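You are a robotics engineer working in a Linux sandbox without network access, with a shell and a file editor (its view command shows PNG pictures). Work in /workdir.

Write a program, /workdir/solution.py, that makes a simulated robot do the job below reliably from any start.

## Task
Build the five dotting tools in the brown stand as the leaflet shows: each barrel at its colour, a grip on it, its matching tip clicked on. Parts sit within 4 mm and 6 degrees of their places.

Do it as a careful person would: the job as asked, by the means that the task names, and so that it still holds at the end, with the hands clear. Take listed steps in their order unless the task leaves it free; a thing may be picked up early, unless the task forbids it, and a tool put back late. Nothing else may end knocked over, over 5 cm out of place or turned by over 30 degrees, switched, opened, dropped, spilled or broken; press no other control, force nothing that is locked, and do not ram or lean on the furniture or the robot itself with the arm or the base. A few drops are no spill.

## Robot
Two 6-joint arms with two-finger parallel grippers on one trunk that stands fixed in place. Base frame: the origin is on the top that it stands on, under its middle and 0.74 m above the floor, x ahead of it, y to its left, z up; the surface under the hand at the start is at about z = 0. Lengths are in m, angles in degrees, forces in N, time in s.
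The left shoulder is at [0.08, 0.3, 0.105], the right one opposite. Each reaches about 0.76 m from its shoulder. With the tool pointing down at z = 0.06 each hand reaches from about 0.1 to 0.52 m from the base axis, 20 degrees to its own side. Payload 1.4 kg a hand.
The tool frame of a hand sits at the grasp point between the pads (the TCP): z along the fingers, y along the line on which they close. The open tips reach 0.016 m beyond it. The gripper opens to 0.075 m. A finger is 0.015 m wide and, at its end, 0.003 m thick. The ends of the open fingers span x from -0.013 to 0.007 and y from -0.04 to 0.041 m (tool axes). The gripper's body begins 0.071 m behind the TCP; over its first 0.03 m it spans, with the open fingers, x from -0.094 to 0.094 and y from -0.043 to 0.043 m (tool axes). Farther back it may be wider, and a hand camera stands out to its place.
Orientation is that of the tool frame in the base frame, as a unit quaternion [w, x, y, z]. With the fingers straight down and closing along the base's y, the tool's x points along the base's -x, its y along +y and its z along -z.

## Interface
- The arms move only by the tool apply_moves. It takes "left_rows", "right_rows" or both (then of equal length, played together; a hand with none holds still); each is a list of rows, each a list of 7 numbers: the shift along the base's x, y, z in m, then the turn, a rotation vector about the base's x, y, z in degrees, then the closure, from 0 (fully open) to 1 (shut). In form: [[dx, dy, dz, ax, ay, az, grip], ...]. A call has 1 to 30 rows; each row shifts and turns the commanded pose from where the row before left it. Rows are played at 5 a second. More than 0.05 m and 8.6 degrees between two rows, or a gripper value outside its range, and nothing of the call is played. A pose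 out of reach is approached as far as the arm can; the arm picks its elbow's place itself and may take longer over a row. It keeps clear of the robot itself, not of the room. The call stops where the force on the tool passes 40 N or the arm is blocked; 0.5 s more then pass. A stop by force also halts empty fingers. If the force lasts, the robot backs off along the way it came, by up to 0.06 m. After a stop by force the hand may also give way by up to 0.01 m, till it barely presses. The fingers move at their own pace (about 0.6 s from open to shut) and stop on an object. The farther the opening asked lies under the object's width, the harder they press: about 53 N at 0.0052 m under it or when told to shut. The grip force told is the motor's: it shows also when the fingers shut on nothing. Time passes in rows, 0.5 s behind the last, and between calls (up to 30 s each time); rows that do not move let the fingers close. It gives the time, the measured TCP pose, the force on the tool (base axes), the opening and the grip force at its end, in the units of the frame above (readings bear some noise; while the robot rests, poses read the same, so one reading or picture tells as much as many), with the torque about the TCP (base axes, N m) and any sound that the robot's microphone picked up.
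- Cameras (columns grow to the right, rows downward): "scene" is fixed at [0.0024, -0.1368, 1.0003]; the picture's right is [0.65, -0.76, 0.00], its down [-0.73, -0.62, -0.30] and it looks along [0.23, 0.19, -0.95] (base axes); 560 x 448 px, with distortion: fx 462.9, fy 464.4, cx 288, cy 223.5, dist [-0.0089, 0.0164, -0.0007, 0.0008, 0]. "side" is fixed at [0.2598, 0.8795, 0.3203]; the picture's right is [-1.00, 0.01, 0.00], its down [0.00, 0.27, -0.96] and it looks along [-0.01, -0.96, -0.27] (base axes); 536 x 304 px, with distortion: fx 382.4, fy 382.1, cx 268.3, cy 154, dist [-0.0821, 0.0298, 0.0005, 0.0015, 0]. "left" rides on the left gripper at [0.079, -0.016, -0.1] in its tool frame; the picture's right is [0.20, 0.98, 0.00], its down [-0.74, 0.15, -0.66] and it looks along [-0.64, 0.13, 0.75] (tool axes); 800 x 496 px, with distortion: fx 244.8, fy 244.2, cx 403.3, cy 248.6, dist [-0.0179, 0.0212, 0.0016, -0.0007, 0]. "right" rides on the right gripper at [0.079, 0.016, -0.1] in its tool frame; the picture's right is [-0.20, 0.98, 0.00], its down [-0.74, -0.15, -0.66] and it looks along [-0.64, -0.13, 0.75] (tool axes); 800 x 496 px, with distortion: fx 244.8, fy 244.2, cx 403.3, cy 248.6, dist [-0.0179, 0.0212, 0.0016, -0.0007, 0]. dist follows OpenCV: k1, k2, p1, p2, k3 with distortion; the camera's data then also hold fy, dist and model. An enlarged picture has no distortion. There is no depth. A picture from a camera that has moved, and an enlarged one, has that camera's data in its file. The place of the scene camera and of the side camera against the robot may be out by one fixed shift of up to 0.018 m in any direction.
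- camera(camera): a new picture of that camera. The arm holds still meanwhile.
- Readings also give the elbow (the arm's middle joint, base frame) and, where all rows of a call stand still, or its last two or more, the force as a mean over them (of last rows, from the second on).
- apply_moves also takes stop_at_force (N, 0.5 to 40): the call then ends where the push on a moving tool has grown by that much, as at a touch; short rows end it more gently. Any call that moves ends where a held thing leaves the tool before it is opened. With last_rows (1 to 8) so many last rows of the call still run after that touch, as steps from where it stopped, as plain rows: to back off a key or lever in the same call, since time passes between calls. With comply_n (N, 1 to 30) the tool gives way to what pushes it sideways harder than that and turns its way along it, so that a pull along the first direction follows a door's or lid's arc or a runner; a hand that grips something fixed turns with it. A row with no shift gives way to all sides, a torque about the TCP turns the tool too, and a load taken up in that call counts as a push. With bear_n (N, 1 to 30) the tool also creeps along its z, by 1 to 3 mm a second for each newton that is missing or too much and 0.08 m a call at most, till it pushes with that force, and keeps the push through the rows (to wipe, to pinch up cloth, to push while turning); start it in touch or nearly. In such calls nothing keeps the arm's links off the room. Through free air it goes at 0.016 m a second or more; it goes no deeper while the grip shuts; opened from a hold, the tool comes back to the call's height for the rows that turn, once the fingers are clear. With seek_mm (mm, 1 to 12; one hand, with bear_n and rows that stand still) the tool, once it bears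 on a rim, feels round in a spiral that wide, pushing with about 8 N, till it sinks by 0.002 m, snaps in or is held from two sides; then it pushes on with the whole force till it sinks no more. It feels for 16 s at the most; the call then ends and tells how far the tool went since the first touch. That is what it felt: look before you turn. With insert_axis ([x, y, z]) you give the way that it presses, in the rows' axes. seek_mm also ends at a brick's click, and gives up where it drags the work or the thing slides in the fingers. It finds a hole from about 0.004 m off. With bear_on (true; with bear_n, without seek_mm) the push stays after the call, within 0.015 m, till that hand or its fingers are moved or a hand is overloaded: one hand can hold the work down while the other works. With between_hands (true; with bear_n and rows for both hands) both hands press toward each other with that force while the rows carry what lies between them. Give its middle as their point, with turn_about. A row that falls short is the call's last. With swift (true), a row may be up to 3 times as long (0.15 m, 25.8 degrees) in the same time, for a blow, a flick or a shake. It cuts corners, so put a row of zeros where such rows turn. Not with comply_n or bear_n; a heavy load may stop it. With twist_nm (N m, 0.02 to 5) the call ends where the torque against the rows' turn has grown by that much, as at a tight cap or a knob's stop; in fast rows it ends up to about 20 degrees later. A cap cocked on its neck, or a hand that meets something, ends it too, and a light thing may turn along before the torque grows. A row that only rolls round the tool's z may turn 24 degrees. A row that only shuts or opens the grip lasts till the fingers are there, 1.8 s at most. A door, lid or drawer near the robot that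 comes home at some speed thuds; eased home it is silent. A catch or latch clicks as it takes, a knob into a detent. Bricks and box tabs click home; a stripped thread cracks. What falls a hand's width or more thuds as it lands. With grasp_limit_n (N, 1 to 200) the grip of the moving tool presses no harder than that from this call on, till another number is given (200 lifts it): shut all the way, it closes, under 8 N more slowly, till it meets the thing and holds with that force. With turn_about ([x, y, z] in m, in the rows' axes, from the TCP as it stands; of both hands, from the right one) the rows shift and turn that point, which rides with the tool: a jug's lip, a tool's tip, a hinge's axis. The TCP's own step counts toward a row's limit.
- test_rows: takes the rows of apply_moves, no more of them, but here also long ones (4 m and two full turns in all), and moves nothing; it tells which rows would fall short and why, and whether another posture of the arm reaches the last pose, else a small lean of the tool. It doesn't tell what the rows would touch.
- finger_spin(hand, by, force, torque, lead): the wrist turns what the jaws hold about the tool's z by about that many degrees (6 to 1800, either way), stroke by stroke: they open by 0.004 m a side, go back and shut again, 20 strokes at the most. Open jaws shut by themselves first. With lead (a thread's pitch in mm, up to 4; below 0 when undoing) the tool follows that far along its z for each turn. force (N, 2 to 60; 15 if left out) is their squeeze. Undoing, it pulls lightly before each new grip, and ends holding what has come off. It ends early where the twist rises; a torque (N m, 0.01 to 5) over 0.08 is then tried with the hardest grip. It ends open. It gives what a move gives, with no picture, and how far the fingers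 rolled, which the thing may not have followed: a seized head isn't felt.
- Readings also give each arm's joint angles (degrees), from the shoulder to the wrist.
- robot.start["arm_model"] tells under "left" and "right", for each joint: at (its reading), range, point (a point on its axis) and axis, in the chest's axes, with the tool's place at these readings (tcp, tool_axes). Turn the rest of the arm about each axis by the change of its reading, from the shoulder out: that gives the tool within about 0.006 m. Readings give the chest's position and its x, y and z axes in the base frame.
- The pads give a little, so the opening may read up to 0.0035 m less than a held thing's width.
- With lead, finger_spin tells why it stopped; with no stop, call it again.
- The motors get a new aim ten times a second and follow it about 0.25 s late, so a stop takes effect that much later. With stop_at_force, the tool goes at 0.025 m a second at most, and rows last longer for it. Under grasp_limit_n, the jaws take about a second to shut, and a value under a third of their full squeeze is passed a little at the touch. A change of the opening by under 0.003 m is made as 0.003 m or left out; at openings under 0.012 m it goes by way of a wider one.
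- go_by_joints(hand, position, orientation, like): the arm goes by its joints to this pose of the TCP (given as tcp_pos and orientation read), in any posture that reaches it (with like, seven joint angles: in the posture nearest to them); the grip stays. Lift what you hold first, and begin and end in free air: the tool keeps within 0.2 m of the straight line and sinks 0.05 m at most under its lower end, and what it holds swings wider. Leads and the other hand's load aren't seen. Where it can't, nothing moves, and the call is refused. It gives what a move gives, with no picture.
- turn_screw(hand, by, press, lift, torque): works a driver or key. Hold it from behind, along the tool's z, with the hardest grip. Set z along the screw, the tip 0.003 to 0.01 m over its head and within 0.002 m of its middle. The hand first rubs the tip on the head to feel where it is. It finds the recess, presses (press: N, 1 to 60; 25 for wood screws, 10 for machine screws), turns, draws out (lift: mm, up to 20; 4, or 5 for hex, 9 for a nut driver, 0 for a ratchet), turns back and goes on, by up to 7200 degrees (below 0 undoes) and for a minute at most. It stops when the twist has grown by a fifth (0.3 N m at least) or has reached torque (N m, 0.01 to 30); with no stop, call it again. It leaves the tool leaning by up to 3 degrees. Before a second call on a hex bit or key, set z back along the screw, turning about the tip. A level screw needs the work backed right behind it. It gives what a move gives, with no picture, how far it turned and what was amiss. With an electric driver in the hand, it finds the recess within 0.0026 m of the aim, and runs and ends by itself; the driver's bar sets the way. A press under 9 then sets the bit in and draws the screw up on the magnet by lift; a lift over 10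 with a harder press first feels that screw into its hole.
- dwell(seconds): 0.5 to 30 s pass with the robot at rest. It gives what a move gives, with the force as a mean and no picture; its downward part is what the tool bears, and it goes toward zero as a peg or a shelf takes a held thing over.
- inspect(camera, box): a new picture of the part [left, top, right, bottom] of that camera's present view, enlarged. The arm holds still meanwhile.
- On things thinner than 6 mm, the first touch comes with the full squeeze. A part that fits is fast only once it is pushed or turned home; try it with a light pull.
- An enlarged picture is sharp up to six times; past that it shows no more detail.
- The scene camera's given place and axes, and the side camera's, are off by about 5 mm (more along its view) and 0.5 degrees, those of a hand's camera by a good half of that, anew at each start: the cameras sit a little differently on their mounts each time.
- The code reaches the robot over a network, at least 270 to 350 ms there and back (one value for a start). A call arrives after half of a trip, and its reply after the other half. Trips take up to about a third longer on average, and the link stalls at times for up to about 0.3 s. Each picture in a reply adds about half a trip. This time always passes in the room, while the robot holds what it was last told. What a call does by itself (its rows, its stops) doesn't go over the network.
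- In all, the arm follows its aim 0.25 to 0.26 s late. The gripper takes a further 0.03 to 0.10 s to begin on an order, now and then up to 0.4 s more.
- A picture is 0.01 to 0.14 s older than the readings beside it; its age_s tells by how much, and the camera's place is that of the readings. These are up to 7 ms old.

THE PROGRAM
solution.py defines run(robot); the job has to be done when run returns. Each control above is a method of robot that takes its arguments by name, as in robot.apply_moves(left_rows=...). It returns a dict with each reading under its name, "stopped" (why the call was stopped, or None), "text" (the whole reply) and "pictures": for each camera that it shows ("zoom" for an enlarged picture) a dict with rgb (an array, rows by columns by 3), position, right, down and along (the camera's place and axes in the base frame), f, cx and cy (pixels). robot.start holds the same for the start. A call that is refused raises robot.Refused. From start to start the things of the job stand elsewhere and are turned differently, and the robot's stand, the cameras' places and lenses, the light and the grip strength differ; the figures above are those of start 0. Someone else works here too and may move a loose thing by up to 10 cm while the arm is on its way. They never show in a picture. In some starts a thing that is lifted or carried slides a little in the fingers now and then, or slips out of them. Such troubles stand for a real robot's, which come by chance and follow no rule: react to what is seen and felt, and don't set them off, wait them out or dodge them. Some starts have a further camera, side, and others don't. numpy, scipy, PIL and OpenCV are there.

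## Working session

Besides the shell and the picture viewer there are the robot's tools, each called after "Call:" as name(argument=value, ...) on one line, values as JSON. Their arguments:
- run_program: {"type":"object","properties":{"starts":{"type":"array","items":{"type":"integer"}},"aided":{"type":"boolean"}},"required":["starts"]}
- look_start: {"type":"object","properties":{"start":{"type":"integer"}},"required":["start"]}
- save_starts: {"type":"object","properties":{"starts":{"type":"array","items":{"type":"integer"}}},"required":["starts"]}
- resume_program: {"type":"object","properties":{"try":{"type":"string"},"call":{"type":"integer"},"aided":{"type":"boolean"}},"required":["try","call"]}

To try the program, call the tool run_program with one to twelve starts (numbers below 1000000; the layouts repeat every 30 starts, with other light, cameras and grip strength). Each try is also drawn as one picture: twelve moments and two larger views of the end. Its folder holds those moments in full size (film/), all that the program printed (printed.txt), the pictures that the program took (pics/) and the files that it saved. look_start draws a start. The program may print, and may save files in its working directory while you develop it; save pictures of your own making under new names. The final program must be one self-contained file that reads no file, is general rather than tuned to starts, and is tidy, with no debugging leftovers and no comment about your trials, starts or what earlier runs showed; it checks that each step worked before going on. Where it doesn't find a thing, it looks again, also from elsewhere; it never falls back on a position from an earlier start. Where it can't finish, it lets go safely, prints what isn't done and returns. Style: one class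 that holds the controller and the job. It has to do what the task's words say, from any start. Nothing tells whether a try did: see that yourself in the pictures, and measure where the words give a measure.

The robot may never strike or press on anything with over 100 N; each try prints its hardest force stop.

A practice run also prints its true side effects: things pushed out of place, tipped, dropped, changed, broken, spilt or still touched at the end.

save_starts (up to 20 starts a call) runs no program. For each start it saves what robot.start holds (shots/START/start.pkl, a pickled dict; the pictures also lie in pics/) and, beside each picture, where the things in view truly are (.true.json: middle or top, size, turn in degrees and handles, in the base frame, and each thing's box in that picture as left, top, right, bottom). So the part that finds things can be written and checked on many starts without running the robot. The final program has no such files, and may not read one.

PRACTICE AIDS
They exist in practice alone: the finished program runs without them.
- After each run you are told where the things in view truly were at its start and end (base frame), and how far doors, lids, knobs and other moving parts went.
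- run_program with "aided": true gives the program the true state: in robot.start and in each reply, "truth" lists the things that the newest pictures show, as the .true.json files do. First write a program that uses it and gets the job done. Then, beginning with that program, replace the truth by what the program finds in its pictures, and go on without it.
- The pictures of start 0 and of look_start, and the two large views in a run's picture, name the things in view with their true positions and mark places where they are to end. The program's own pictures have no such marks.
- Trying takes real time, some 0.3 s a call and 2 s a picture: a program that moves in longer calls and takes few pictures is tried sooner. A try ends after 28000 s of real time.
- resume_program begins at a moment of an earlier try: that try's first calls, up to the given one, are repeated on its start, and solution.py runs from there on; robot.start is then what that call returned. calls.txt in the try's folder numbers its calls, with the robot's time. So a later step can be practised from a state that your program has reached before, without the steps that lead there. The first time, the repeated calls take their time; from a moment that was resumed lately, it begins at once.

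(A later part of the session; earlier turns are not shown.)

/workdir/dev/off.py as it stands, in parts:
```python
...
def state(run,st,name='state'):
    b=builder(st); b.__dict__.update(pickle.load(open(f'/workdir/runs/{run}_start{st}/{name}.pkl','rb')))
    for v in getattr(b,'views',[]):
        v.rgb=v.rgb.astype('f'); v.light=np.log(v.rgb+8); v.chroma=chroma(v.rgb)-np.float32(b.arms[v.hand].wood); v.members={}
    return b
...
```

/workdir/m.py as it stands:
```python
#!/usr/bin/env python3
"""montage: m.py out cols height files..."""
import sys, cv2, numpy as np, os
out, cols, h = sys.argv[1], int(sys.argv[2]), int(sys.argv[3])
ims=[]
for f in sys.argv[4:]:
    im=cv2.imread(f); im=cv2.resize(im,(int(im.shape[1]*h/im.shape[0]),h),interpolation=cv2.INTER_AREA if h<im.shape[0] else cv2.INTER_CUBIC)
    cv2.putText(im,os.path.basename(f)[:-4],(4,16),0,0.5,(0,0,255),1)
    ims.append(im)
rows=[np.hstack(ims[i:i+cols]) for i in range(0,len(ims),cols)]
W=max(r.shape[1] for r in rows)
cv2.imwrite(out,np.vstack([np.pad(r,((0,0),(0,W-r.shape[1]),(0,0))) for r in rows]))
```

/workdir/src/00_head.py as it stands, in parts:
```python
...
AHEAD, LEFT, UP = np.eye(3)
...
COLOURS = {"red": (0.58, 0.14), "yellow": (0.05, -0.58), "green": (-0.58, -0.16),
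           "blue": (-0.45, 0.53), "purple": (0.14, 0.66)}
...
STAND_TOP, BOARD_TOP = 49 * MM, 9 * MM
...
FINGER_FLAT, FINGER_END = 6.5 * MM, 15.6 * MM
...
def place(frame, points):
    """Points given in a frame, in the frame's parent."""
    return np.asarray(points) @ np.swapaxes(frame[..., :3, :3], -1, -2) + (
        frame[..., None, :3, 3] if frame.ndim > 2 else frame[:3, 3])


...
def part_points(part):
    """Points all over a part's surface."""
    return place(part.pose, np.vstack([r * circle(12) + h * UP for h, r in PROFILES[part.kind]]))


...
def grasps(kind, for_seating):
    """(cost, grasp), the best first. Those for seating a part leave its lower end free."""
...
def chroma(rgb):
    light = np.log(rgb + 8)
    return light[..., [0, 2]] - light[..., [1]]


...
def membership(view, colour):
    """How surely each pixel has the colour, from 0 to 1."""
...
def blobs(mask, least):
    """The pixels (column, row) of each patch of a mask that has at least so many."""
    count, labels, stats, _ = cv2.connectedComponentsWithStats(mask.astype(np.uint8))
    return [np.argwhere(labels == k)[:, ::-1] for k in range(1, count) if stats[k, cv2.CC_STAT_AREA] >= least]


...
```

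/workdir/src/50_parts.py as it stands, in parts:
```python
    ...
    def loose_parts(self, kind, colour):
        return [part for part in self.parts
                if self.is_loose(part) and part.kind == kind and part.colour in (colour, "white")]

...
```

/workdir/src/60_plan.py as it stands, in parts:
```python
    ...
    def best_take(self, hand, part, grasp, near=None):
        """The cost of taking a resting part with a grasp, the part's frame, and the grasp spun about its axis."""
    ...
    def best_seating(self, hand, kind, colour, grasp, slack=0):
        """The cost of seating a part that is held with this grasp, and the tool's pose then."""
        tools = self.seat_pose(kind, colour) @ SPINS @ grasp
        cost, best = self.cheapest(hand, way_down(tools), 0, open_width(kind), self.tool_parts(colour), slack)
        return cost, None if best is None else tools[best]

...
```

View /workdir/runs/019_start5/film.png

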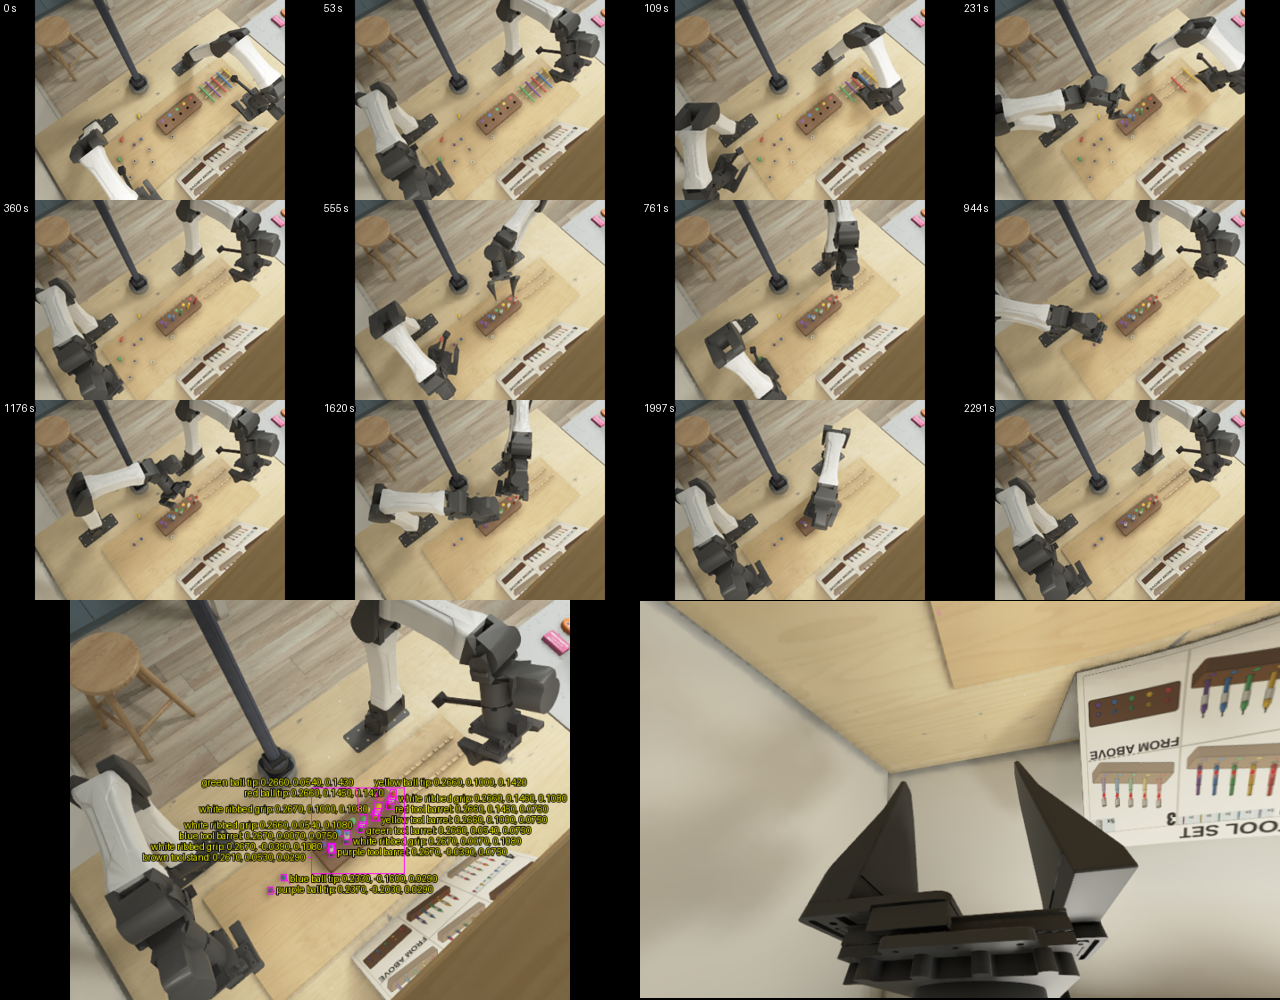

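```bash
cd /workdir; cat dev/off.py; cat dev/pic.py; sed -n 580,660p runs/019_start5/notes.txt | cut -c1-200
```

```text
import glob,pickle,json,sys,time
exec(''.join(open(f).read() for f in sorted(glob.glob('/workdir/src/[0-8]*.py'))))
np.set_printoptions(precision=2,suppress=True,linewidth=200)
def loadpic(f):
    d=json.load(open(f[:-4]+'.json')); d['rgb']=cv2.imread(f)[:,:,::-1].copy(); return d
def builder(start):
    return DottingToolBuilder(Record(start=pickle.load(open(f'/workdir/shots/{start}/start.pkl','rb'))))
def zooms(d,b):
    log=[json.loads(l) for l in open(d+'/log.jsonl')]; zs=[l for l in log if l['call']=='inspect']
    for f,l in zip(sorted(glob.glob(d+'/pics/*_zoom.png')),zs):
        b.readings.update(l['r']); yield l['args']['camera'],loadpic(f)
def overlay(b,view,bodies,k=1):
    o=cv2.resize(view.rgb[:,:,::-1].astype('uint8'),None,fx=k,fy=k,interpolation=cv2.INTER_CUBIC)
    for body in bodies:
        for e in b.edges(view,body):
            for p in e.pixels: cv2.circle(o,tuple(((p+.5)*k*8-4).astype(int).tolist()),8,(0,255,255) if e.look!='dark' else (255,0,255),-1,cv2.LINE_AA,3)
    return o
def tile(ims,cols,w=600,out='/workdir/v/a.png'):
    h=int(w*.62); ims=[cv2.resize(i,(w,h),interpolation=cv2.INTER_AREA) for i in ims]; ims+=[np.zeros_like(ims[0])]*(-len(ims)%cols)
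    cv2.imwrite(out,np.vstack([np.hstack(ims[i:i+cols]) for i in range(0,len(ims),cols)]))
def state(run,st,name='state'):
    b=builder(st); b.__dict__.update(pickle.load(open(f'/workdir/runs/{run}_start{st}/{name}.pkl','rb')))
    for v in getattr(b,'views',[]):
        v.rgb=v.rgb.astype('f'); v.light=np.log(v.rgb+8); v.chroma=chroma(v.rgb)-np.float32(b.arms[v.hand].wood); v.members={}
    return b
def truth(st):
    T={}
    for f in glob.glob(f'/workdir/shots/{st}/pics/*.true.json'):
        for t in json.load(open(f))['things']: T[(t['name'],tuple(t['centre']))]=t
    return list(T.values())
def truepart(t):
    n=t['name']; kind=[k for k in PROFILES if k in n][0]; col=n.split()[0]
    ti=t['tilt']*DEG; y=(t['yaw']-(90 if kind=='barrel' else 0))*DEG
    ax=np.array([np.sin(ti)*np.cos(y),np.sin(ti)*np.sin(y),np.cos(ti)])
    return Record(kind=kind,colour=col,sightings=[],seat=None,pose=pose_along(ax,t['centre']-ax*t['size'][2]/2))
def trueparts(st): return [truepart(t) for t in truth(st) if any(k in t['name'] for k in PROFILES)]
import sys,glob
def picfile(run,call):
    calls=[l.split() for l in open(f'/workdir/runs/{run}/calls.txt')]
    ins=[int(c[0]) for c in calls if c[-1]=='inspect']
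    fs=sorted(glob.glob(f'/workdir/runs/{run}/pics/*_zoom.png'),key=lambda f:int(f.split('/')[-1].split('_')[0]))
    ins=ins[-len(fs):]
    return fs[ins.index(call)]
if __name__=='__main__': print(' '.join(picfile(sys.argv[1],int(c)) for c in sys.argv[2:]))
  detect pic 524 whg:0.96 whg:0.63 yet:1.00 put:0.84
  #525 t=830.9 r n=3 d=[54.7 -6.  -1.7] w=[-2.9 -1.5  8.4] g=0.00  p [ 280.4 -247.    93.6] dr [-3.3 -1.5  8.3] F [-0.7, -1.3, -0.1] o 0.0749 0.0  
  detect pic 526 whg:0.96 whg:0.63 yet:1.00 put:0.78
  #527 t=834.0 r n=5 d=[-49.7 -34.3  31.6] w=[  0.6   0.5 -26.5] g=0.00  p [ 232.  -280.4  125.3] dr [  0.8   0.2 -26.1] F [-1.6, -0.5, -1.3] o 0.0749 0.1  
  detect pic 528 whg:0.96 whg:0.63 yet:1.00 put:0.78
  #529 t=837.3 r n=9 d=[-47.1  92.9 -37.6] w=[ 10.1   2.4 -57.4] g=0.00  p [ 185.6 -187.9   87.5] dr [  9.2   0.3 -57.6] F [-2.0, -1.5, -0.9] o 0.0749 0.0  
  detect pic 530 blt:0.77 whg:0.96 whg:0.63 yet:0.90 put:0.90
TAKE right blue tip [ 230.7  -163.32   21.53] [-0. -0.  1.] cost 1.32 grasp pitch 40 direct
  #531 t=840.3 r n=1 d=[0. 0. 0.] w=[0. 0. 0.] g=0.65  p [ 184.5 -188.1   87.1] dr [ 0.1  0.  -0. ] F [0.9, 1.2, -0.1] o 0.0266 0.1  
  #532 t=843.4 r n=11 d=[37.3 32.7 10.7] w=[ 40.8 -49.7  -6.5] g=0.65  p [ 220.4 -156.1   98.6] dr [ 36.9 -52.   -7.2] F [1.1, 0.1, 0.9] o 0.0266 0.2  
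  detect pic 533 blt:0.64 whg:0.96 whg:0.63 yet:0.90 put:0.80
  #534 t=847.1 r n=3 d=[  4.2   0.  -35.8] w=[ 0.  -0.6 -0.2] g=0.65 {'stop_at_force': 15} p [ 225.6 -156.4   63.9] dr [ 0.3 -0.9 -0.5] F [-0.2, -0.1, 0.5] o 0.0266 0.0  
    fit109 pics [535] ['tip'] support [[0.68]] [-0.56  0.33 -0.87] [-0.01  0.01  0.  ] 0.1s
  #536 t=849.1 r n=3 d=[ -1.5   0.8 -22.1] w=[-0.3  0.3  0.3] g=0.65 {'stop_at_force': 12} p [ 224.6 -156.1   57.3] dr [-0.1  0.1  0.2] F [-0.1, -0.9, 0.6] o 0.0266 0.0  {'right hand out of reach, app
  #537 t=850.4 r n=2 d=[ -0.5   0.5 -15.5] w=[-0.2  0.2  0. ] g=0.65 {'stop_at_force': 12} p [ 224.6 -156.1   57.3] dr [0. 0. 0.] F [0.0, 0.1, 0.2] o 0.0266 0.1  {'right hand out of reach, approached 
  #538 t=851.6 r n=1 d=[0. 0. 0.] w=[0. 0. 0.] g=1.00  p [ 225.2 -155.5   57. ] dr [-0.   0.1  0. ] F [-0.1, -0.7, 0.2] o 0.0083 53.1  
SETBACK 538 the fingers did not get hold of the blue tip
  #539 t=852.9 r n=1 d=[0. 0. 0.] w=[0. 0. 0.] g=0.65  p [ 225.2 -155.5   57. ] dr [0. 0. 0.] F [0.0, -0.8, 0.3] o 0.0262 0.0  
  #540 t=854.5 r n=4 d=[-0.3 -0.4 55.2] w=[ 0. -0.  0.] g=0.65  p [ 224.9 -155.7  112.9] dr [ 0.1 -0.1  0.3] F [0.4, -1.1, -1.5] o 0.0262 0.0  
  #541 t=856.0 r n=1 d=[0. 0. 0.] w=[0. 0. 0.] g=0.00  p [ 224.2 -155.2  113. ] dr [ 0.   0.1 -0.1] F [0.1, -0.6, 0.1] o 0.0749 0.1  
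  #542 t=861.5 r n=22 d=[-40.8  24.9  -8.3] w=[-96.4 -36.2  96. ] g=0.00  p [ 183.6 -130.9  103.8] dr [-89.8 -16.2 107.1] F [0.3, -1.5, -0.6] o 0.0749 0.0  
  detect pic 543 whg:0.65 whg:0.98 whg:0.63 yet:0.84 put:0.67
ADVANCE tip blue call 543
  #544 t=865.4 r n=5 d=[ -7.3 -30.6  -3.8] w=[  4.6   9.2 -24.8] g=0.00  p [ 176.7 -161.1  100.2] dr [  4.5   8.8 -24.4] F [0.2, -1.1, -1.2] o 0.0749 0.1  
  detect pic 545 whg:0.63 whg:0.99 whg:0.63 yet:0.73 put:0.77
  #546 t=869.3 r n=6 d=[-53.1  13.7   3.7] w=[ -2.3   1.3 -33.3] g=0.00  p [ 124.  -147.5  104.1] dr [ -1.9   1.2 -33.7] F [-0.2, -0.1, -0.7] o 0.0749 0.1  
  detect pic 547 whg:0.99 whg:0.63 yet:0.98 put:0.95
  #548 t=873.5 r n=10 d=[115.8  29.4  14. ] w=[ 0.7 -7.2 63.1] g=0.00  p [ 238.3 -119.4  117.9] dr [-2.5 -4.3 63.1] F [-1.2, -1.4, -1.1] o 0.0749 0.0  
  detect pic 549 whg:0.95 whg:0.63 yet:0.98 put:0.95
  #550 t=876.8 r n=6 d=[-106.    15.7  -11.4] w=[-0.1  0.8 36.6] g=0.00  p [ 134.2 -102.4  106.4] dr [ 0.4  0.7 36.5] F [-0.3, -0.1, -1.3] o 0.0749 0.1  
  detect pic 551 whg:0.95 whg:0.63 yet:0.97 put:0.92
  #552 t=881.3 r n=9 d=[ 146.7 -168.3   15.3] w=[ -1.   -4.6 -59.2] g=0.00  p [ 279.9 -270.   121.5] dr [ -1.2  -4.8 -58.5] F [-0.5, -0.9, -0.3] o 0.0749 0.1  
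  detect pic 553 whg:0.95 whg:0.63 yet:0.97 put:0.92
  #554 t=884.9 r n=10 d=[-73.8 -51.6  -1.5] w=[  9.7   5.4 -67.7] g=0.00  p [ 207.1 -322.6  120. ] dr [ 10.2   3.2 -68. ] F [1.8, -0.8, 0.6] o 0.0749 0.1  
  detect pic 555 whg:0.95 whg:0.63 yet:0.97 put:0.92
  #556 t=888.5 r n=10 d=[202.3 173.4  10.7] w=[-10.8  -4.4  54.4] g=0.00  p [ 408.1 -149.4  131. ] dr [-10.7  -3.4  54. ] F [-1.9, -2.1, -0.9] o 0.0749 0.1  
  detect pic 557 whg:0.95 whg:0.63 yet:0.97 put:0.98
  #558 t=892.8 l n=11 d=[ 88.7 284.1  20.7] w=[ 1.5  0.1 49.9] g=0.65  p [330.1 335.2 237.1] dr [ 1.1 -0.4 50.2] F [0.3, 0.1, -1.2] o 0.0259 0.1  
  #559 t=894.9 r n=6 d=[-37.8 141.5  21.5] w=[ 7.4 10.  22.1] g=0.00  p [371.6  -9.3 152.8] dr [ 7.3  9.5 22.1] F [-2.0, -2.6, -2.3] o 0.0749 0.1  
  detect pic 560 blt:0.70 whg:0.99 whg:0.63 yet:0.97 put:0.98
TAKE right blue tip [ 231.53 -164.44   21.52] [ 0. -0.  1.] cost 1.32 grasp pitch 40 direct
  #561 t=897.8 r n=1 d=[0. 0. 0.] w=[0. 0. 0.] g=0.65  p [371.3  -8.4 152.6] dr [-0.3  0.2  0.1] F [2.4, 2.4, -0.3] o 0.0262 0.1  
  #562 t=902.8 r n=20 d=[-148.5 -148.3  -54.8] w=[  82.3   -5.5 -101.3] g=0.65  p [ 223.2 -157.5   98.2] dr [  75.1    6.6 -105.8] F [0.0, 1.7, 0.5] o 0.0262 0.0  
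  detect pic 563 blt:0.65 whg:0.99 whg:0.63 yet:0.97 put:0.98
  #564 t=906.6 r n=3 d=[  2.1   1.4 -35.4] w=[ 0.6  0.2 -0.1] g=0.65 {'stop_at_force': 15} p [ 224.7 -156.1   63.2] dr [ 1.1 -0.1 -0.4] F [-1.0, -0.2, 0.3] o 0.0262 0.2  
    fit110 pics [565] ['tip'] support [[0.68]] [-0.6   1.02 -0.92] [ 0.  0. -0.] 0.1s
  #566 t=908.6 r n=3 d=[  0.1   1.3 -21.5] w=[-0.4  0.3  0.2] g=0.65 {'stop_at_force': 12} p [ 224.9 -155.4   56.1] dr [-0.1 -0.   0.1] F [-1.0, 0.2, 1.4] o 0.0262 0.1  {'right hand out of reach, appr
  #567 t=909.7 r n=2 d=[ -0.1   0.6 -14.4] w=[-0.3  0.4  0.2] g=0.65 {'stop_at_force': 12} p [ 224.9 -155.4   56. ] dr [0. 0. 0.] F [0.4, -0.4, 0.0] o 0.0262 0.1  {'right hand out of reach, approached
  #568 t=911.1 r n=1 d=[0. 0. 0.] w=[0. 0. 0.] g=1.00  p [ 224.8 -155.    56.2] dr [ 0.3  0.3 -0.1] F [-0.7, -0.2, 0.1] o 0.009 53.1  
SETBACK 568 the fingers did not get hold of the blue tip
  #569 t=912.3 r n=1 d=[0. 0. 0.] w=[0. 0. 0.] g=0.65  p [ 224.8 -155.1   56.2] dr [0. 0. 0.] F [-0.8, 0.6, 0.1] o 0.0259 0.1  
  #570 t=914.0 r n=4 d=[-0.3 -0.4 55.2] w=[ 0. -0.  0.] g=0.65  p [ 224.1 -154.4  111.6] dr [ 0.1 -0.   0.2] F [-2.0, 0.0, -2.0] o 0.0259 0.1  
  #571 t=915.6 r n=1 d=[0. 0. 0.] w=[0. 0. 0.] g=0.00  p [ 223.7 -154.6  112.3] dr [-0.1 -0.   0.1] F [-0.2, -0.7, -1.1] o 0.0749 0.0  
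  #572 t=920.4 r n=19 d=[-16.7   9.3   1.3] w=[-73.3   5.   97.2] g=0.00  p [ 207.4 -145.5  112.3] dr [-69.   -2.1 100.1] F [-0.7, -2.0, -1.3] o 0.0749 0.1  
  detect pic 573 whg:0.97 whg:0.63 yet:0.94 put:0.85
ADVANCE tip blue call 573
  #574 t=924.2 r n=6 d=[-16.7   2.6  16.1] w=[-3.  -6.5 32.6] g=0.00  p [ 190.4 -143.   128.5] dr [-2.8 -6.4 32.5] F [-0.2, 1.0, 1.3] o 0.0749 0.1  
  detect pic 575 whg:0.69 whg:0.97 whg:0.64 yet:0.92 put:0.73
  #576 t=928.0 r n=4 d=[-48.8 -38.7  10. ] w=[  2.    9.9 -12.9] g=0.00  p [ 142.  -180.9  138.7] dr [  1.8   9.3 -12.6] F [-0.1, -0.7, -1.6] o 0.0749 0.0  
  detect pic 577 whg:0.97 whg:0.64 yet:0.92 put:0.73
  #578 t=931.4 r n=6 d=[118.1  84.8 -14.6] w=[ -4.8 -20.8   6.3] g=0.00  p [258.7 -97.7 123.2] dr [ -5.1 -20.1   6.6] F [0.1, -1.5, -0.6] o 0.0749 0.0  
  detect pic 579 whg:0.94 whg:0.64 yet:0.92 put:0.76
  #580 t=934.9 r n=6 d=[-137.3   -5.7  -14.3] w=[ 0.   2.4 32.2] g=0.00  p [ 122.4 -101.7  110.3] dr [ 0.4  2.  32.1] F [-0.4, 1.0, -0.3] o 0.0749 0.1  
  detect pic 581 blt:0.60 whg:0.94 whg:0.64 yet:0.97 put:0.86
TAKE right blue tip [ 235.44 -161.08   21.53] [-0.  0.  1.] cost 1.32 grasp pitch 40 direct
  #582 t=938.1 r n=1 d=[0. 0. 0.] w=[0. 0. 0.] g=0.65  p [ 122.2 -102.9  109.9] dr [-0.   0.1  0.1] F [0.4, -0.6, -0.7] o 0.0262 0.0  
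  #583 t=944.3 r n=26 d=[104.5 -50.4 -12. ] w=[ 106.5   49.4 -125.9] g=0.65  p [ 227.6 -153.3   99.1] dr [  91.3   52.3 -136.5] F [0.8, -0.1, 1.0] o 0.0262 0.1  
  detect pic 584 blt:0.63 whg:0.94 whg:0.64 yet:0.97 put:0.82
  #585 t=948.1 r n=3 d=[ -2.6  -1.5 -36.3] w=[ 0.3  0.1 -0.1] g=0.65 {'stop_at_force': 15} p [ 224.1 -155.2   62.5] dr [ 0.3 -0.1 -0. ] F [-0.1, -1.0, 1.7] o 0.0262 0.1  
    fit111 pics [586] ['tip'] support [[0.68]] [-0.49  0.59 -0.69] [ 0.02  0.01 -0.  ] 0.1s
  #587 t=950.1 r n=3 d=[  0.4   1.2 -20.5] w=[ 0.   0.2 -0.1] g=0.65 {'stop_at_force': 12} p [ 224.6 -154.6   55.8] dr [0. 0. 0.] F [0.2, 0.1, 0.7] o 0.0262 0.1  {'right hand out of reach, approached 
  #588 t=951.1 r n=2 d=[ -0.1   0.6 -13.8] w=[ 0.   0.2 -0.1] g=0.65 {'stop_at_force': 12} p [ 224.6 -154.6   55.7] dr [0. 0. 0.] F [-0.5, -0.5, 0.7] o 0.0262 0.1  {'right hand out of reach, approache
  #589 t=952.5 r n=1 d=[0. 0. 0.] w=[0. 0. 0.] g=1.00  p [ 224.8 -154.7   55.8] dr [ 0.3  0.3 -0.1] F [-0.9, 0.3, -0.8] o 0.009 53.1  
SETBACK 589 the fingers did not get hold of the blue tip
  #590 t=953.8 r n=1 d=[0. 0. 0.] w=[0. 0. 0.] g=0.65  p [ 224.9 -154.7   55.8] dr [-0.1 -0.  -0. ] F [-0.7, 0.8, -0.8] o 0.0259 0.0  
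  #591 t=955.5 r n=4 d=[-0.3 -0.4 55.2] w=[ 0. -0.  0.] g=0.65  p [ 224.7 -154.3  110.4] dr [ 0.1 -0.   0.3] F [0.9, -0.3, -2.5] o 0.0259 0.0  
  #592 t=956.9 r n=1 d=[0. 0. 0.] w=[0. 0. 0.] g=0.00  p [ 224.5 -154.9  111.6] dr [ 0.1 -0.2 -0.2] F [0.0, 0.0, -0.2] o 0.0746 0.1  
  #593 t=961.5 r n=18 d=[  4.2 -52.8 -10.6] w=[  7.2  77.1 -82.8] g=0.00  p [ 228.3 -208.4   99.9] dr [ 28.4  71.8 -81.7] F [-1.8, 0.6, -1.4] o 0.0746 0.0  
  detect pic 594 whg:0.73 whg:0.94 whg:0.64 yet:0.98 put:0.80
ADVANCE tip blue call 594
  detect pic 595 whg:0.74 whg:0.94 whg:0.64 yet:0.95 put:0.80
```

```bash
cd /workdir; grep "#536 \|#537 " runs/019_start5/notes.txt | cut -c1-900; grep -n "#70[0-4] \|#728 " runs/019_start5/notes.txt | cut -c1-700; python3 m.py v/a.png 3 330 $(python3 dev/pic.py 019_start5 530 533 535) $(python3 dev/pic.py 019_start3 39 476) runs/019_start5/fit109.jpg
```

```text
  #536 t=849.1 r n=3 d=[ -1.5   0.8 -22.1] w=[-0.3  0.3  0.3] g=0.65 {'stop_at_force': 12} p [ 224.6 -156.1   57.3] dr [-0.1  0.1  0.2] F [-0.1, -0.9, 0.6] o 0.0266 0.0  {'right hand out of reach, approached as far as the arm can': "row 2 (row 2: the arm would meet the robot's body; short by 0.007 m and 0.0 degrees)"}
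  #537 t=850.4 r n=2 d=[ -0.5   0.5 -15.5] w=[-0.2  0.2  0. ] g=0.65 {'stop_at_force': 12} p [ 224.6 -156.1   57.3] dr [0. 0. 0.] F [0.0, 0.1, 0.2] o 0.0266 0.1  {'right hand out of reach, approached as far as the arm can': "row 1 (row 1: the arm would meet the robot's body; short by 0.008 m and 0.0 degrees)"}
792:  #700 t=1226.6 r n=17 d=[132.3 101.2   8.6] w=[ 53.1  -2.9 -85.8] g=0.65  p [ 185.  -130.5   95.1] dr [ 0.2 -0.2 -0.5] F [-0.3, -0.4, 0.0] o 0.0262 0.1  {'right hand out of reach, approached as far as the arm can': 'row 1 (row 1: the arm would meet the other arm; short by 0.005 m and 3.0 degrees)'}
796:  #701 t=1229.0 r n=16 d=[131.8 100.9   8.1] w=[ 47.3 -16.6 -87. ] g=0.65  p [ 185.  -130.5   95.1] dr [0. 0. 0.] F [0.2, 0.7, 0.1] o 0.0262 0.0  {'right hand out of reach, approached as far as the arm can': 'row 1 (row 1: the arm would meet the other arm; short by 0.006 m and 4.0 degrees)'}
800:  #702 t=1231.5 r n=17 d=[131.8 100.9   8.1] w=[ 59.8  -2.5 -81.1] g=0.65  p [ 185.  -130.4   95.2] dr [0. 0. 0.] F [-0.1, -0.1, 0.1] o 0.0262 0.1  {'right hand out of reach, approached as far as the arm can': 'row 1 (row 1: the arm would meet the other arm; short by 0.01 m and 4.0 degrees)'}
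804:  #703 t=1233.9 r n=17 d=[131.8 100.8   8. ] w=[ 55.6  -4.2 -84.1] g=0.65  p [ 185.  -130.4   95.2] dr [0. 0. 0.] F [-0.1, 0.2, -0.4] o 0.0262 0.0  {'right hand out of reach, approached as far as the arm can': 'row 1 (row 1: the arm would meet the other arm; short by 0.011 m and 4.0 degrees)'}
808:  #704 t=1236.3 r n=18 d=[131.8 100.8   8. ] w=[ 50.9  -3.2 -86.2] g=0.65  p [ 185.  -130.3   95.2] dr [0.2 0.  0. ] F [-0.1, 0.0, 0.2] o 0.0262 0.1  {'right hand out of reach, approached as far as the arm can': 'row 1 (row 1: the arm would meet the other arm; short by 0.006 m and 4.0 degrees)'}
844:  #728 t=1302.1 r n=17 d=[-111.6 -439.1  -36.3] w=[ -5.    2.1 -32.7] g=0.00  p [ 324.7 -422.4   91.5] dr [ -6.9   2.5 -24.8] F [0.0, -0.1, -0.5] o 0.0749 0.0 stopped in row 15 (right hand): the arm was blocked; the commanded pose is now the measure {'stops so far': 1, 'stopped in row 15 (right hand)': 'the arm was blocked; the commanded pose is now the measured one'}
```

View /workdir/v/a.png

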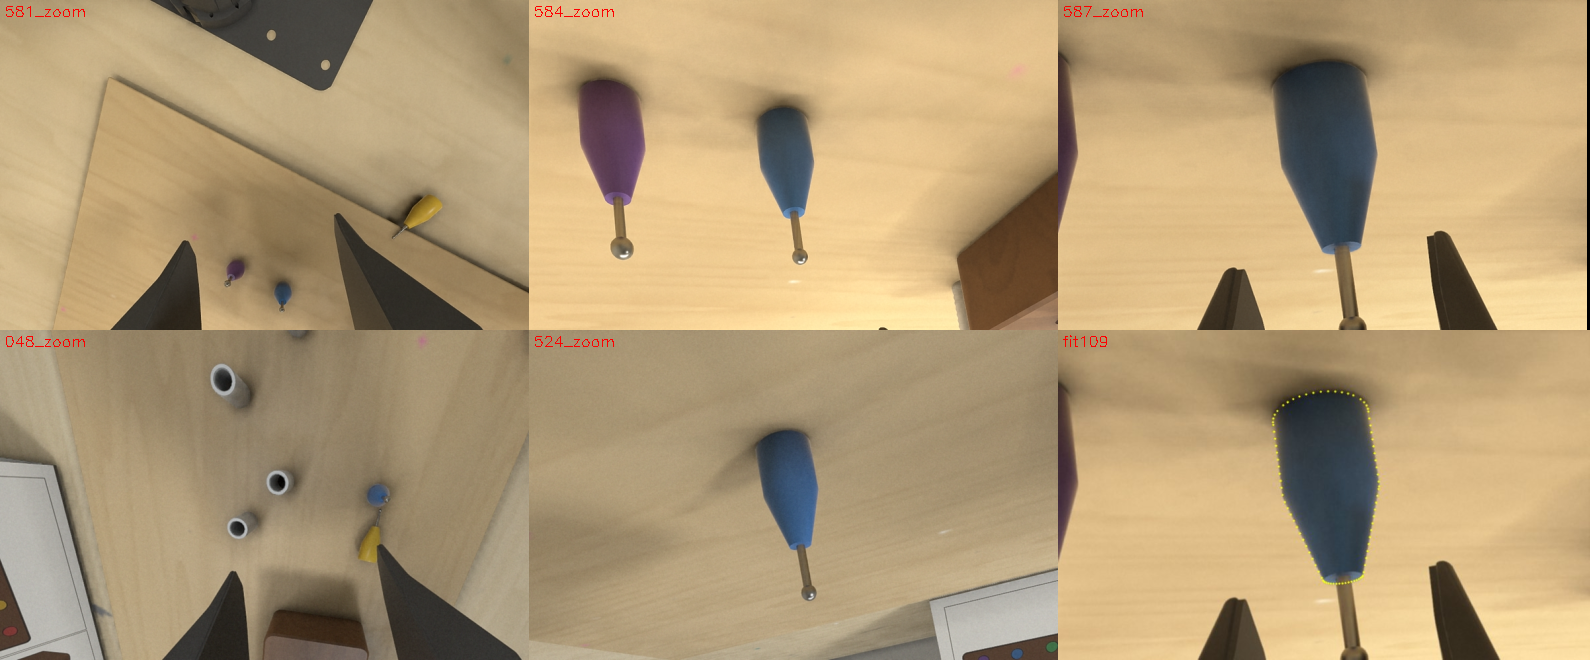

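```bash
cd /workdir; cat > /tmp/a.py <<'E'
exec(open('/workdir/dev/off.py').read())
b=state('019',3,'st476')
p=b.loose_parts('tip','blue')[0]; print(p.pose*[1,1,1,1000], part_points(p)[:,2].min(), b.board[2,3]-STAND_TOP+BOARD_TOP)
for seating in (True,False):
  for c,g in grasps('tip',seating):
    for hand in ('right',):
        t=b.best_take(hand,p,g)[0]
        pitch=np.degrees(np.arccos(-g[2,2]))
        if pitch<65: 
            e=place(g,FINGER_END*UP)
            print(seating,round(c,2),'pitch',round(pitch),'end',e*1000,'take',t, b.best_seating(hand,'tip','blue',g)[0] if seating else '')
E
python3 /tmp/a.py | head -70
```

```text
[[   0.2    -0.04   -0.98 1018.12]
 [  -0.01   -1.      0.04 -122.86]
 [  -0.98   -0.     -0.2     8.87]
 [   0.      0.      0.   1000.  ]] -0.0004068128105720534 0.008593187189427948
True 0.4 pitch 62 end [4.41 0.   8.15] take inf 0.00601344656973629
True 0.54 pitch 62 end [4.41 0.   9.65] take inf 0.006013829172094924
True 0.6 pitch 62 end [3.53 0.   8.62] take inf 0.0060497674188122455
True 0.74 pitch 62 end [ 3.53  0.   10.12] take inf 0.006050152596115564
True 0.8 pitch 62 end [2.65 0.   9.09] take inf 0.006086485001877139
True 0.94 pitch 52 end [3.94 0.   8.92] take inf 0.004536558710966369
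True 0.94 pitch 62 end [ 2.65  0.   10.59] take inf 0.006086872782149522
True 1.0 pitch 52 end [3.15 0.   8.04] take inf 0.004557548547107883
True 1.14 pitch 52 end [3.15 0.   9.54] take inf 0.0045578285268987094
True 1.2 pitch 52 end [2.36 0.   8.65] take inf 0.004579002881042751
True 1.28 pitch 40 end [3.21 0.   6.67] take inf 0.003059781986249161
True 1.34 pitch 52 end [ 2.36  0.   10.15] take inf 0.004579284372972599
True 1.42 pitch 40 end [3.21 0.   8.17] take inf 0.003059958196158021
True 1.48 pitch 40 end [2.57 0.   7.44] take inf 0.0030694545096883476
True 1.62 pitch 40 end [2.57 0.   8.94] take inf 0.0030696313934859016
True 1.68 pitch 40 end [1.93 0.   8.2 ] take inf 0.003079187268694009
True 1.82 pitch 40 end [1.93 0.   9.7 ] take inf 0.003079364830621097
True 1.88 pitch 25 end [2.11 0.   5.97] take inf 0.001743357233947089
True 2.02 pitch 25 end [2.11 0.   7.47] take inf 0.0017434460336115997
True 2.08 pitch 25 end [1.69 0.   6.87] take inf 0.0017461223918655874
True 2.22 pitch 25 end [1.69 0.   8.37] take inf 0.0017462113822064675
True 2.28 pitch 25 end [1.27 0.   7.78] take inf 0.001748897204741661
True 2.42 pitch 25 end [1.27 0.   9.28] take inf 0.0017489863864372107
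False 1.2 pitch 60 end [-4.33  0.    5.5 ] take inf 
False 1.2 pitch 60 end [4.33 0.   5.5 ] take inf 
False 1.49 pitch 60 end [4.33 0.   8.5 ] take inf 
False 1.49 pitch 60 end [-4.33  0.    8.5 ] take inf 
False 1.5 pitch 60 end [-3.03  0.    6.25] take inf 
False 1.5 pitch 60 end [3.03 0.   6.25] take inf 
False 1.58 pitch 60 end [4.33 0.   1.5 ] take inf 
False 1.58 pitch 60 end [-4.33  0.    1.5 ] take inf 
False 1.79 pitch 60 end [-3.03  0.    9.25] take inf 
False 1.79 pitch 60 end [3.03 0.   9.25] take inf 
False 1.8 pitch 60 end [-1.73  0.    7.  ] take inf 
False 1.8 pitch 60 end [1.73 0.   7.  ] take inf 
False 1.88 pitch 60 end [-3.03  0.    2.25] take inf 
False 1.88 pitch 60 end [3.03 0.   2.25] take inf 
False 2.09 pitch 60 end [-1.73  0.   10.  ] take inf 
False 2.09 pitch 60 end [ 1.73  0.   10.  ] take inf 
False 2.18 pitch 60 end [1.73 0.   3.  ] take inf 
False 2.18 pitch 60 end [-1.73  0.    3.  ] take inf 
False 2.4 pitch 30 end [2.5  0.   3.67] take inf 
False 2.69 pitch 30 end [2.5  0.   6.67] take inf 
False 2.7 pitch 30 end [1.75 0.   4.97] take inf 
False 2.78 pitch 30 end [ 2.5   0.   -0.33] take inf 
False 2.99 pitch 30 end [1.75 0.   7.97] take inf 
False 3.0 pitch 30 end [1.   0.   6.27] take inf 
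False 3.08 pitch 30 end [1.75 0.   0.97] take inf 
False 3.29 pitch 30 end [1.   0.   9.27] take inf 
False 3.38 pitch 30 end [1.   0.   2.27] take inf 
False 3.6 pitch 0 end [0. 0. 3.] take inf 
False 3.89 pitch 0 end [0. 0. 6.] take inf 
False 3.9 pitch 0 end [0.  0.  4.5] take inf 
False 3.98 pitch 0 end [ 0.  0. -1.] take inf 
False 4.19 pitch 0 end [0.  0.  7.5] take inf 
False 4.2 pitch 0 end [0. 0. 6.] take inf 
False 4.28 pitch 0 end [0.  0.  0.5] take inf 
False 4.49 pitch 0 end [0. 0. 9.] take inf 
False 4.58 pitch 0 end [0. 0. 2.] take inf 
```

```bash
cd /workdir; sed -n 195,216p runs/019_start5/notes.txt | cut -c1-200;  sed -n 392,470p runs/019_start5/notes.txt | grep -v "^  #" | cut -c1-200
```

```text
  detect pic 191 whg:0.94 whg:0.88 whg:0.99 blt:0.84 whg:0.89 yet:0.91 put:0.99 ret:0.88 grt:0.97
  #192 t=319.2 r n=3 d=[ -0.2  -0.2 -34.9] w=[-0.5  0.1 -0.2] g=0.65 {'stop_at_force': 15} p [ 290.3 -157.    69.3] dr [-0.5  0.5 -0.1] F [-0.3, -0.6, 0.8] o 0.0262 0.0  
    fit37 pics [193] ['grip'] support [[0.84]] [ 0.05 -1.06 -1.16] [ 0.1   0.14 -1.02] 0.1s
  #194 t=321.7 r n=3 d=[  2.7   0.  -22. ] w=[ 0.1 -0.2 -0.1] g=0.65 {'stop_at_force': 12} p [ 293.8 -156.6   47. ] dr [-0.1 -0.4 -0.2] F [-1.0, -0.4, 0.8] o 0.0262 0.0  
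  #195 t=322.9 r n=1 d=[0. 0. 0.] w=[0. 0. 0.] g=1.00  p [ 293.7 -156.6   46.6] dr [-0.1  0.  -0.2] F [-0.6, -0.2, 2.1] o 0.0131 52.5  
  #196 t=324.6 r n=4 d=[-0.5 -0.3 55.2] w=[ 0. -0.  0.] g=1.00  p [ 293.4 -157.3  100.7] dr [0.  0.1 0.3] F [-0.1, 0.5, -1.2] o 0.0131 52.6  
    fit38 pics [197] ['grip'] support [[0.95]] [ 1.34  0.95 -0.64] [-0.33  0.2  -0.01] 0.1s
  in hand: pitch 30.3 depth 6.0 (8.0) height 18.2 (20.0)
ADVANCE grip red call 197
  #198 t=328.0 l n=9 d=[ 86.1 189.3  43.1] w=[15.5 38.5 40.9] g=0.73  p [329.  333.7 237.6] dr [16.7 40.7 38.3] F [-0.6, 1.0, -2.2] o 0.0205 0.1  
  #199 t=331.3 r n=12 d=[-36.8 310.7  93.8] w=[ 0.5 -0.7 39.7] g=1.00  p [258.6 153.2 196.1] dr [ 0.8 -1.1 39.2] F [-1.1, -4.5, -3.5] o 0.0131 53.4  
  #200 t=332.7 l n=1 d=[0. 0. 0.] w=[0. 0. 0.] g=0.00  p [328.6 334.4 236.8] dr [-0.  -0.   0.1] F [0.3, -0.9, -0.3] o 0.0749 0.0  
  #201 t=339.1 l n=18 d=[-182.5 -219.3  -40.1] w=[-27.8 -30.  -35.7] g=0.00  p [146.2 114.8 195.3] dr [-18.5 -44.1 -23.7] F [1.1, 0.7, -1.2] o 0.0749 0.1  
    fit39 pics [202, 203] ['grip', 'barrel'] support [[0.78, 0.89], [0.77, 0.3]] [-1.32  0.63  2.56] [-0.24 -0.45  0.18] | [-0.15  0.19  0.42] [ 0.7  -0.36 -0.01] | [-1.1   2.82  0.09] [0.42 0.35 0.  
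  >> off [ 2.13 -1.78 57.72] tilt [-0.86 -0.51] seat [266.96 144.24  93.12] [ 0.39 -0.43] sup [[0.78, 0.89], [0.77, 0.3]] sd [0.2  0.33 0.22]
    fit40 pics [204, 205] ['grip', 'barrel'] support [[0.78, 0.9], [0.8, 0.3]] [-1.18  0.75  2.4 ] [-0.23 -0.43  0.21] | [0.02 0.41 0.17] [ 0.41 -0.2  -0.  ] | [-0.93  3.19 -0.2 ] [ 0.47  0.35 -0.  ] 
  >> off [ 2.14 -1.82 57.76] tilt [-0.7  -0.17] seat [267.12 144.55  92.83] [ 0.38 -0.48] sup [[0.78, 0.9], [0.8, 0.3]] sd [0.23 0.37 0.25]
SETBACK 205 the grip and its seat on the red tool were not made out
  #206 t=346.9 r n=19 d=[  71.3 -487.5   36.7] w=[ -1.    0.7 -69.4] g=1.00  p [ 328.4 -333.4  231.3] dr [ -1.5   1.2 -68.9] F [1.7, 0.0, 1.1] o 0.0131 53.1  
  #207 t=353.6 l n=28 d=[ 41.3 -40.2 -22.5] w=[160.9  19.3 -31.3] g=0.00  p [187.6  72.6 174.5] dr [129.7 -39.1 -89.4] F [-0.6, -0.7, 0.1] o 0.0749 0.0  
    fit41 pics [208] ['stand'] support [[0.87]] [-0.06  0.6   0.56] [-0.13  0.08  0.08] 0.3s
ADVANCE grip red call 208
  detect pic 371 yet:0.91 put:0.80 ret:0.90 grt:0.92
  detect pic 373 yet:1.00 put:0.80 ret:0.90 grt:0.92
  detect pic 375 whg:0.99 blt:0.93 yet:1.00 put:0.80 ret:0.90 grt:0.92
TAKE right white grip [320.79 -42.94  24.04] [0. 0. 1.] cost 0.52 grasp pitch 20 direct
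  detect pic 378 whg:0.99 blt:0.93 yet:1.00 put:0.80 ret:0.90 grt:0.92
    fit85 pics [380] ['grip'] support [[0.66]] [-1.13  0.94 -0.39] [-0.06  0.01  0.41] 0.1s
SETBACK 380 the white grip is not where it was
  detect pic 384 whg:0.78 blt:0.86 yet:1.00 put:0.91 ret:0.90 grt:0.92
ADVANCE grip purple call 384
TAKE right white grip [319.25 -42.72  24.02] [ 0. -0.  1.] cost 0.52 grasp pitch 20 direct
  detect pic 387 whg:0.78 blt:0.86 yet:1.00 put:0.91 ret:0.90 grt:0.92
    fit86 pics [389] ['grip'] support [[0.58]] [ 0.33  0.51 -0.37] [-0.04  0.02  0.04] 0.1s
SETBACK 389 the white grip is not where it was
  detect pic 393 whg:0.93 blt:0.86 yet:1.00 put:0.91 ret:0.90 grt:0.92
ADVANCE grip purple call 393
TAKE right white grip [321.62 -42.26  24.03] [ 0. -0.  1.] cost 0.52 grasp pitch 20 direct
  detect pic 396 whg:0.93 blt:0.86 yet:1.00 put:0.91 ret:0.90 grt:0.92
    fit87 pics [398] ['grip'] support [[0.69]] [-2.23  0.71 -0.44] [-0.05  0.03  0.16] 0.1s
SETBACK 398 the white grip is not where it was
  detect pic 402 whg:0.92 yet:1.00 put:0.91 ret:0.90 grt:0.92
ADVANCE grip purple call 402
TAKE right white grip [321.81 -42.87  24.03] [ 0. -0.  1.] cost 0.52 grasp pitch 20 direct
  detect pic 405 whg:0.92 yet:1.00 put:0.91 ret:0.90 grt:0.92
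    fit88 pics [407] ['grip'] support [[0.7]] [-1.39  0.01 -0.39] [-0.03  0.02  0.1 ] 0.1s
SETBACK 407 the white grip is not where it was
  detect pic 411 yet:1.00 put:0.91 ret:0.90 grt:0.92
ADVANCE grip purple call 411
  detect pic 412 yet:1.00 put:0.91 ret:0.90 grt:0.92
  detect pic 414 whg:0.98 whg:0.63 yet:1.00 put:0.91 ret:0.90 grt:0.92
TAKE right white grip [321.75 -42.61  24.03] [0. 0. 1.] cost 0.52 grasp pitch 20 direct
  detect pic 417 whg:0.98 whg:0.63 yet:1.00 put:0.91 ret:0.90 grt:0.92
    fit89 pics [419] ['grip'] support [[0.7]] [-1.46 -0.32 -0.4 ] [-0.06  0.02  0.2 ] 0.1s
SETBACK 419 the white grip is not where it was
  detect pic 423 whg:0.96 whg:0.63 yet:1.00 put:0.76 ret:0.90 grt:0.92
ADVANCE tip red call 423
TAKE right red tip [ 167.38 -234.55   15.74] [-0.62  0.75 -0.22] cost 0.67 grasp pitch 77 direct
  detect pic 426 whg:0.96 whg:0.63 yet:1.00 put:0.76 ret:0.98 grt:0.92
    fit90 pics [428] ['tip'] support [[1.0]] [-0.28 -0.    1.1 ] [ 0.2   0.16 -0.06] 0.1s
    fit91 pics [432] ['tip'] support [[0.97]] [-0.25  0.24  0.67] [0.02 0.15 0.4 ] 0.1s
  in hand: pitch 76.7 depth 4.2 (4.0) height 9.9 (10.5)
```

```bash
cd /workdir; python3 - <<'E'
import cv2,numpy as np
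r='runs/019_start5/'
a=cv2.imread(r+'fit039.jpg'); b=np.hstack([cv2.imread(r+'fit085.jpg'),cv2.imread(r+'fit089.jpg')])
cv2.imwrite('v/a.png',np.vstack([a,b]))
E
```

```text
(no output)
```

View /workdir/v/a.png

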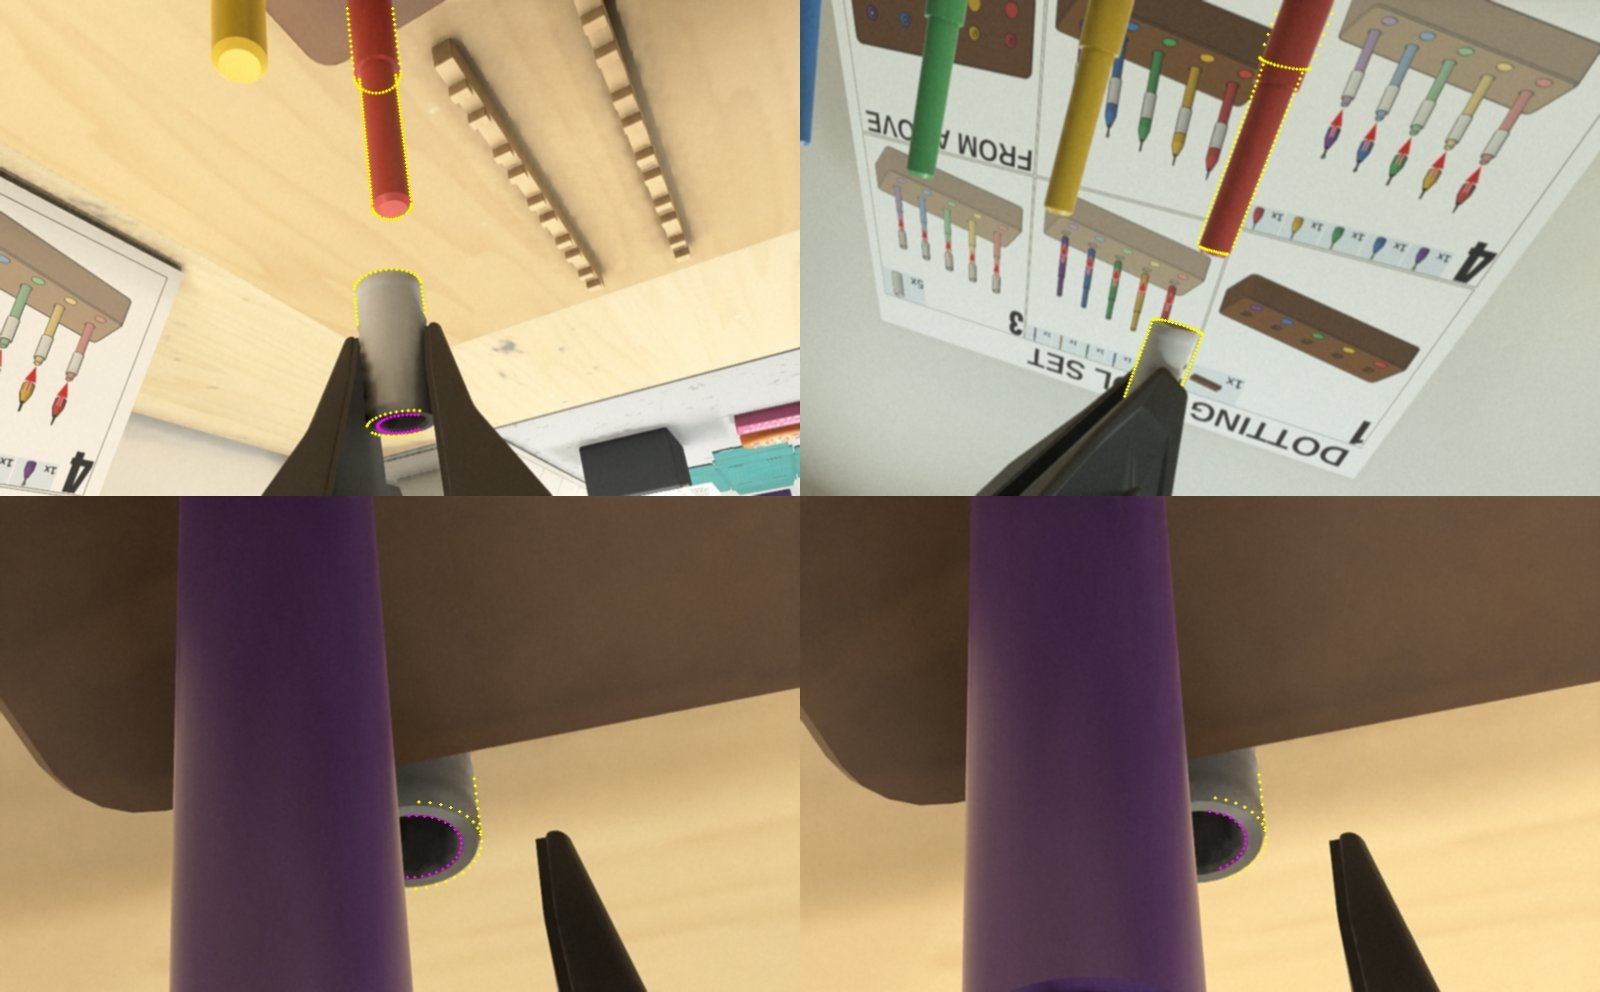

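```bash
cd /workdir; cat > /tmp/a.py <<'E'
exec(open('/workdir/dev/off.py').read())
import sys; sys.path.insert(0,'/workdir/dev')
from pic import picfile
for run,st,name in (('019',5,'st208'),('019',3,'st476'),('019',4,None)):
    name=name or glob.glob(f'/workdir/runs/{run}_start{st}/st2*.pkl')[0].split('/')[-1][:-4]
    b=state(run,st,name); print(st,'wood',[a.wood for a in b.arms.values()])
    calls=[l.split() for l in open(f'/workdir/runs/{run}_start{st}/calls.txt')]
    log=[json.loads(l) for l in open(f'/workdir/runs/{run}_start{st}/log.jsonl')]; zs=[l for l in log if l['call']=='inspect']
    fs=sorted(glob.glob(f'/workdir/runs/{run}_start{st}/pics/*_zoom.png'),key=lambda f:int(f.split('/')[-1].split('_')[0]))
    S={}
    for f,l in list(zip(fs,zs))[::2]:
        h=l['args']['camera']; rgb=cv2.GaussianBlur(cv2.imread(f)[:,:,::-1].astype('f'),(0,0),.8)
        v=Record(chroma=chroma(rgb)-np.float32(b.arms[h].wood),members={})
        for c in COLOURS:
            for px in blobs(cv2.erode(np.uint8(membership(v,c)>.5),np.ones((5,5)))>0,1500):
                S.setdefault((h,c),[]).append(np.median(v.chroma[px[:,1],px[:,0]],0))
    for k,v in sorted(S.items()):
        v=np.array(v); print(k,len(v),'model',COLOURS[k[1]],'p5',np.percentile(v,5,0),'med',np.median(v,0),'p95',np.percentile(v,95,0))
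E
python3 /tmp/a.py
```

```text
5 wood [array([ 0.08, -0.26], dtype=float32), array([ 0.14, -0.29], dtype=float32)]Traceback (most recent call last):
  File "/tmp/a.py", line 8, in <module>
    log=[json.loads(l) for l in open(f'/workdir/runs/{run}_start{st}/log.jsonl')]; zs=[l for l in log if l['call']=='inspect']
                                ~~~~^^^^^^^^^^^^^^^^^^^^^^^^^^^^^^^^^^^^^^^^^^^^
FileNotFoundError: [Errno 2] No such file or directory: '/workdir/runs/019_start5/log.jsonl'
```

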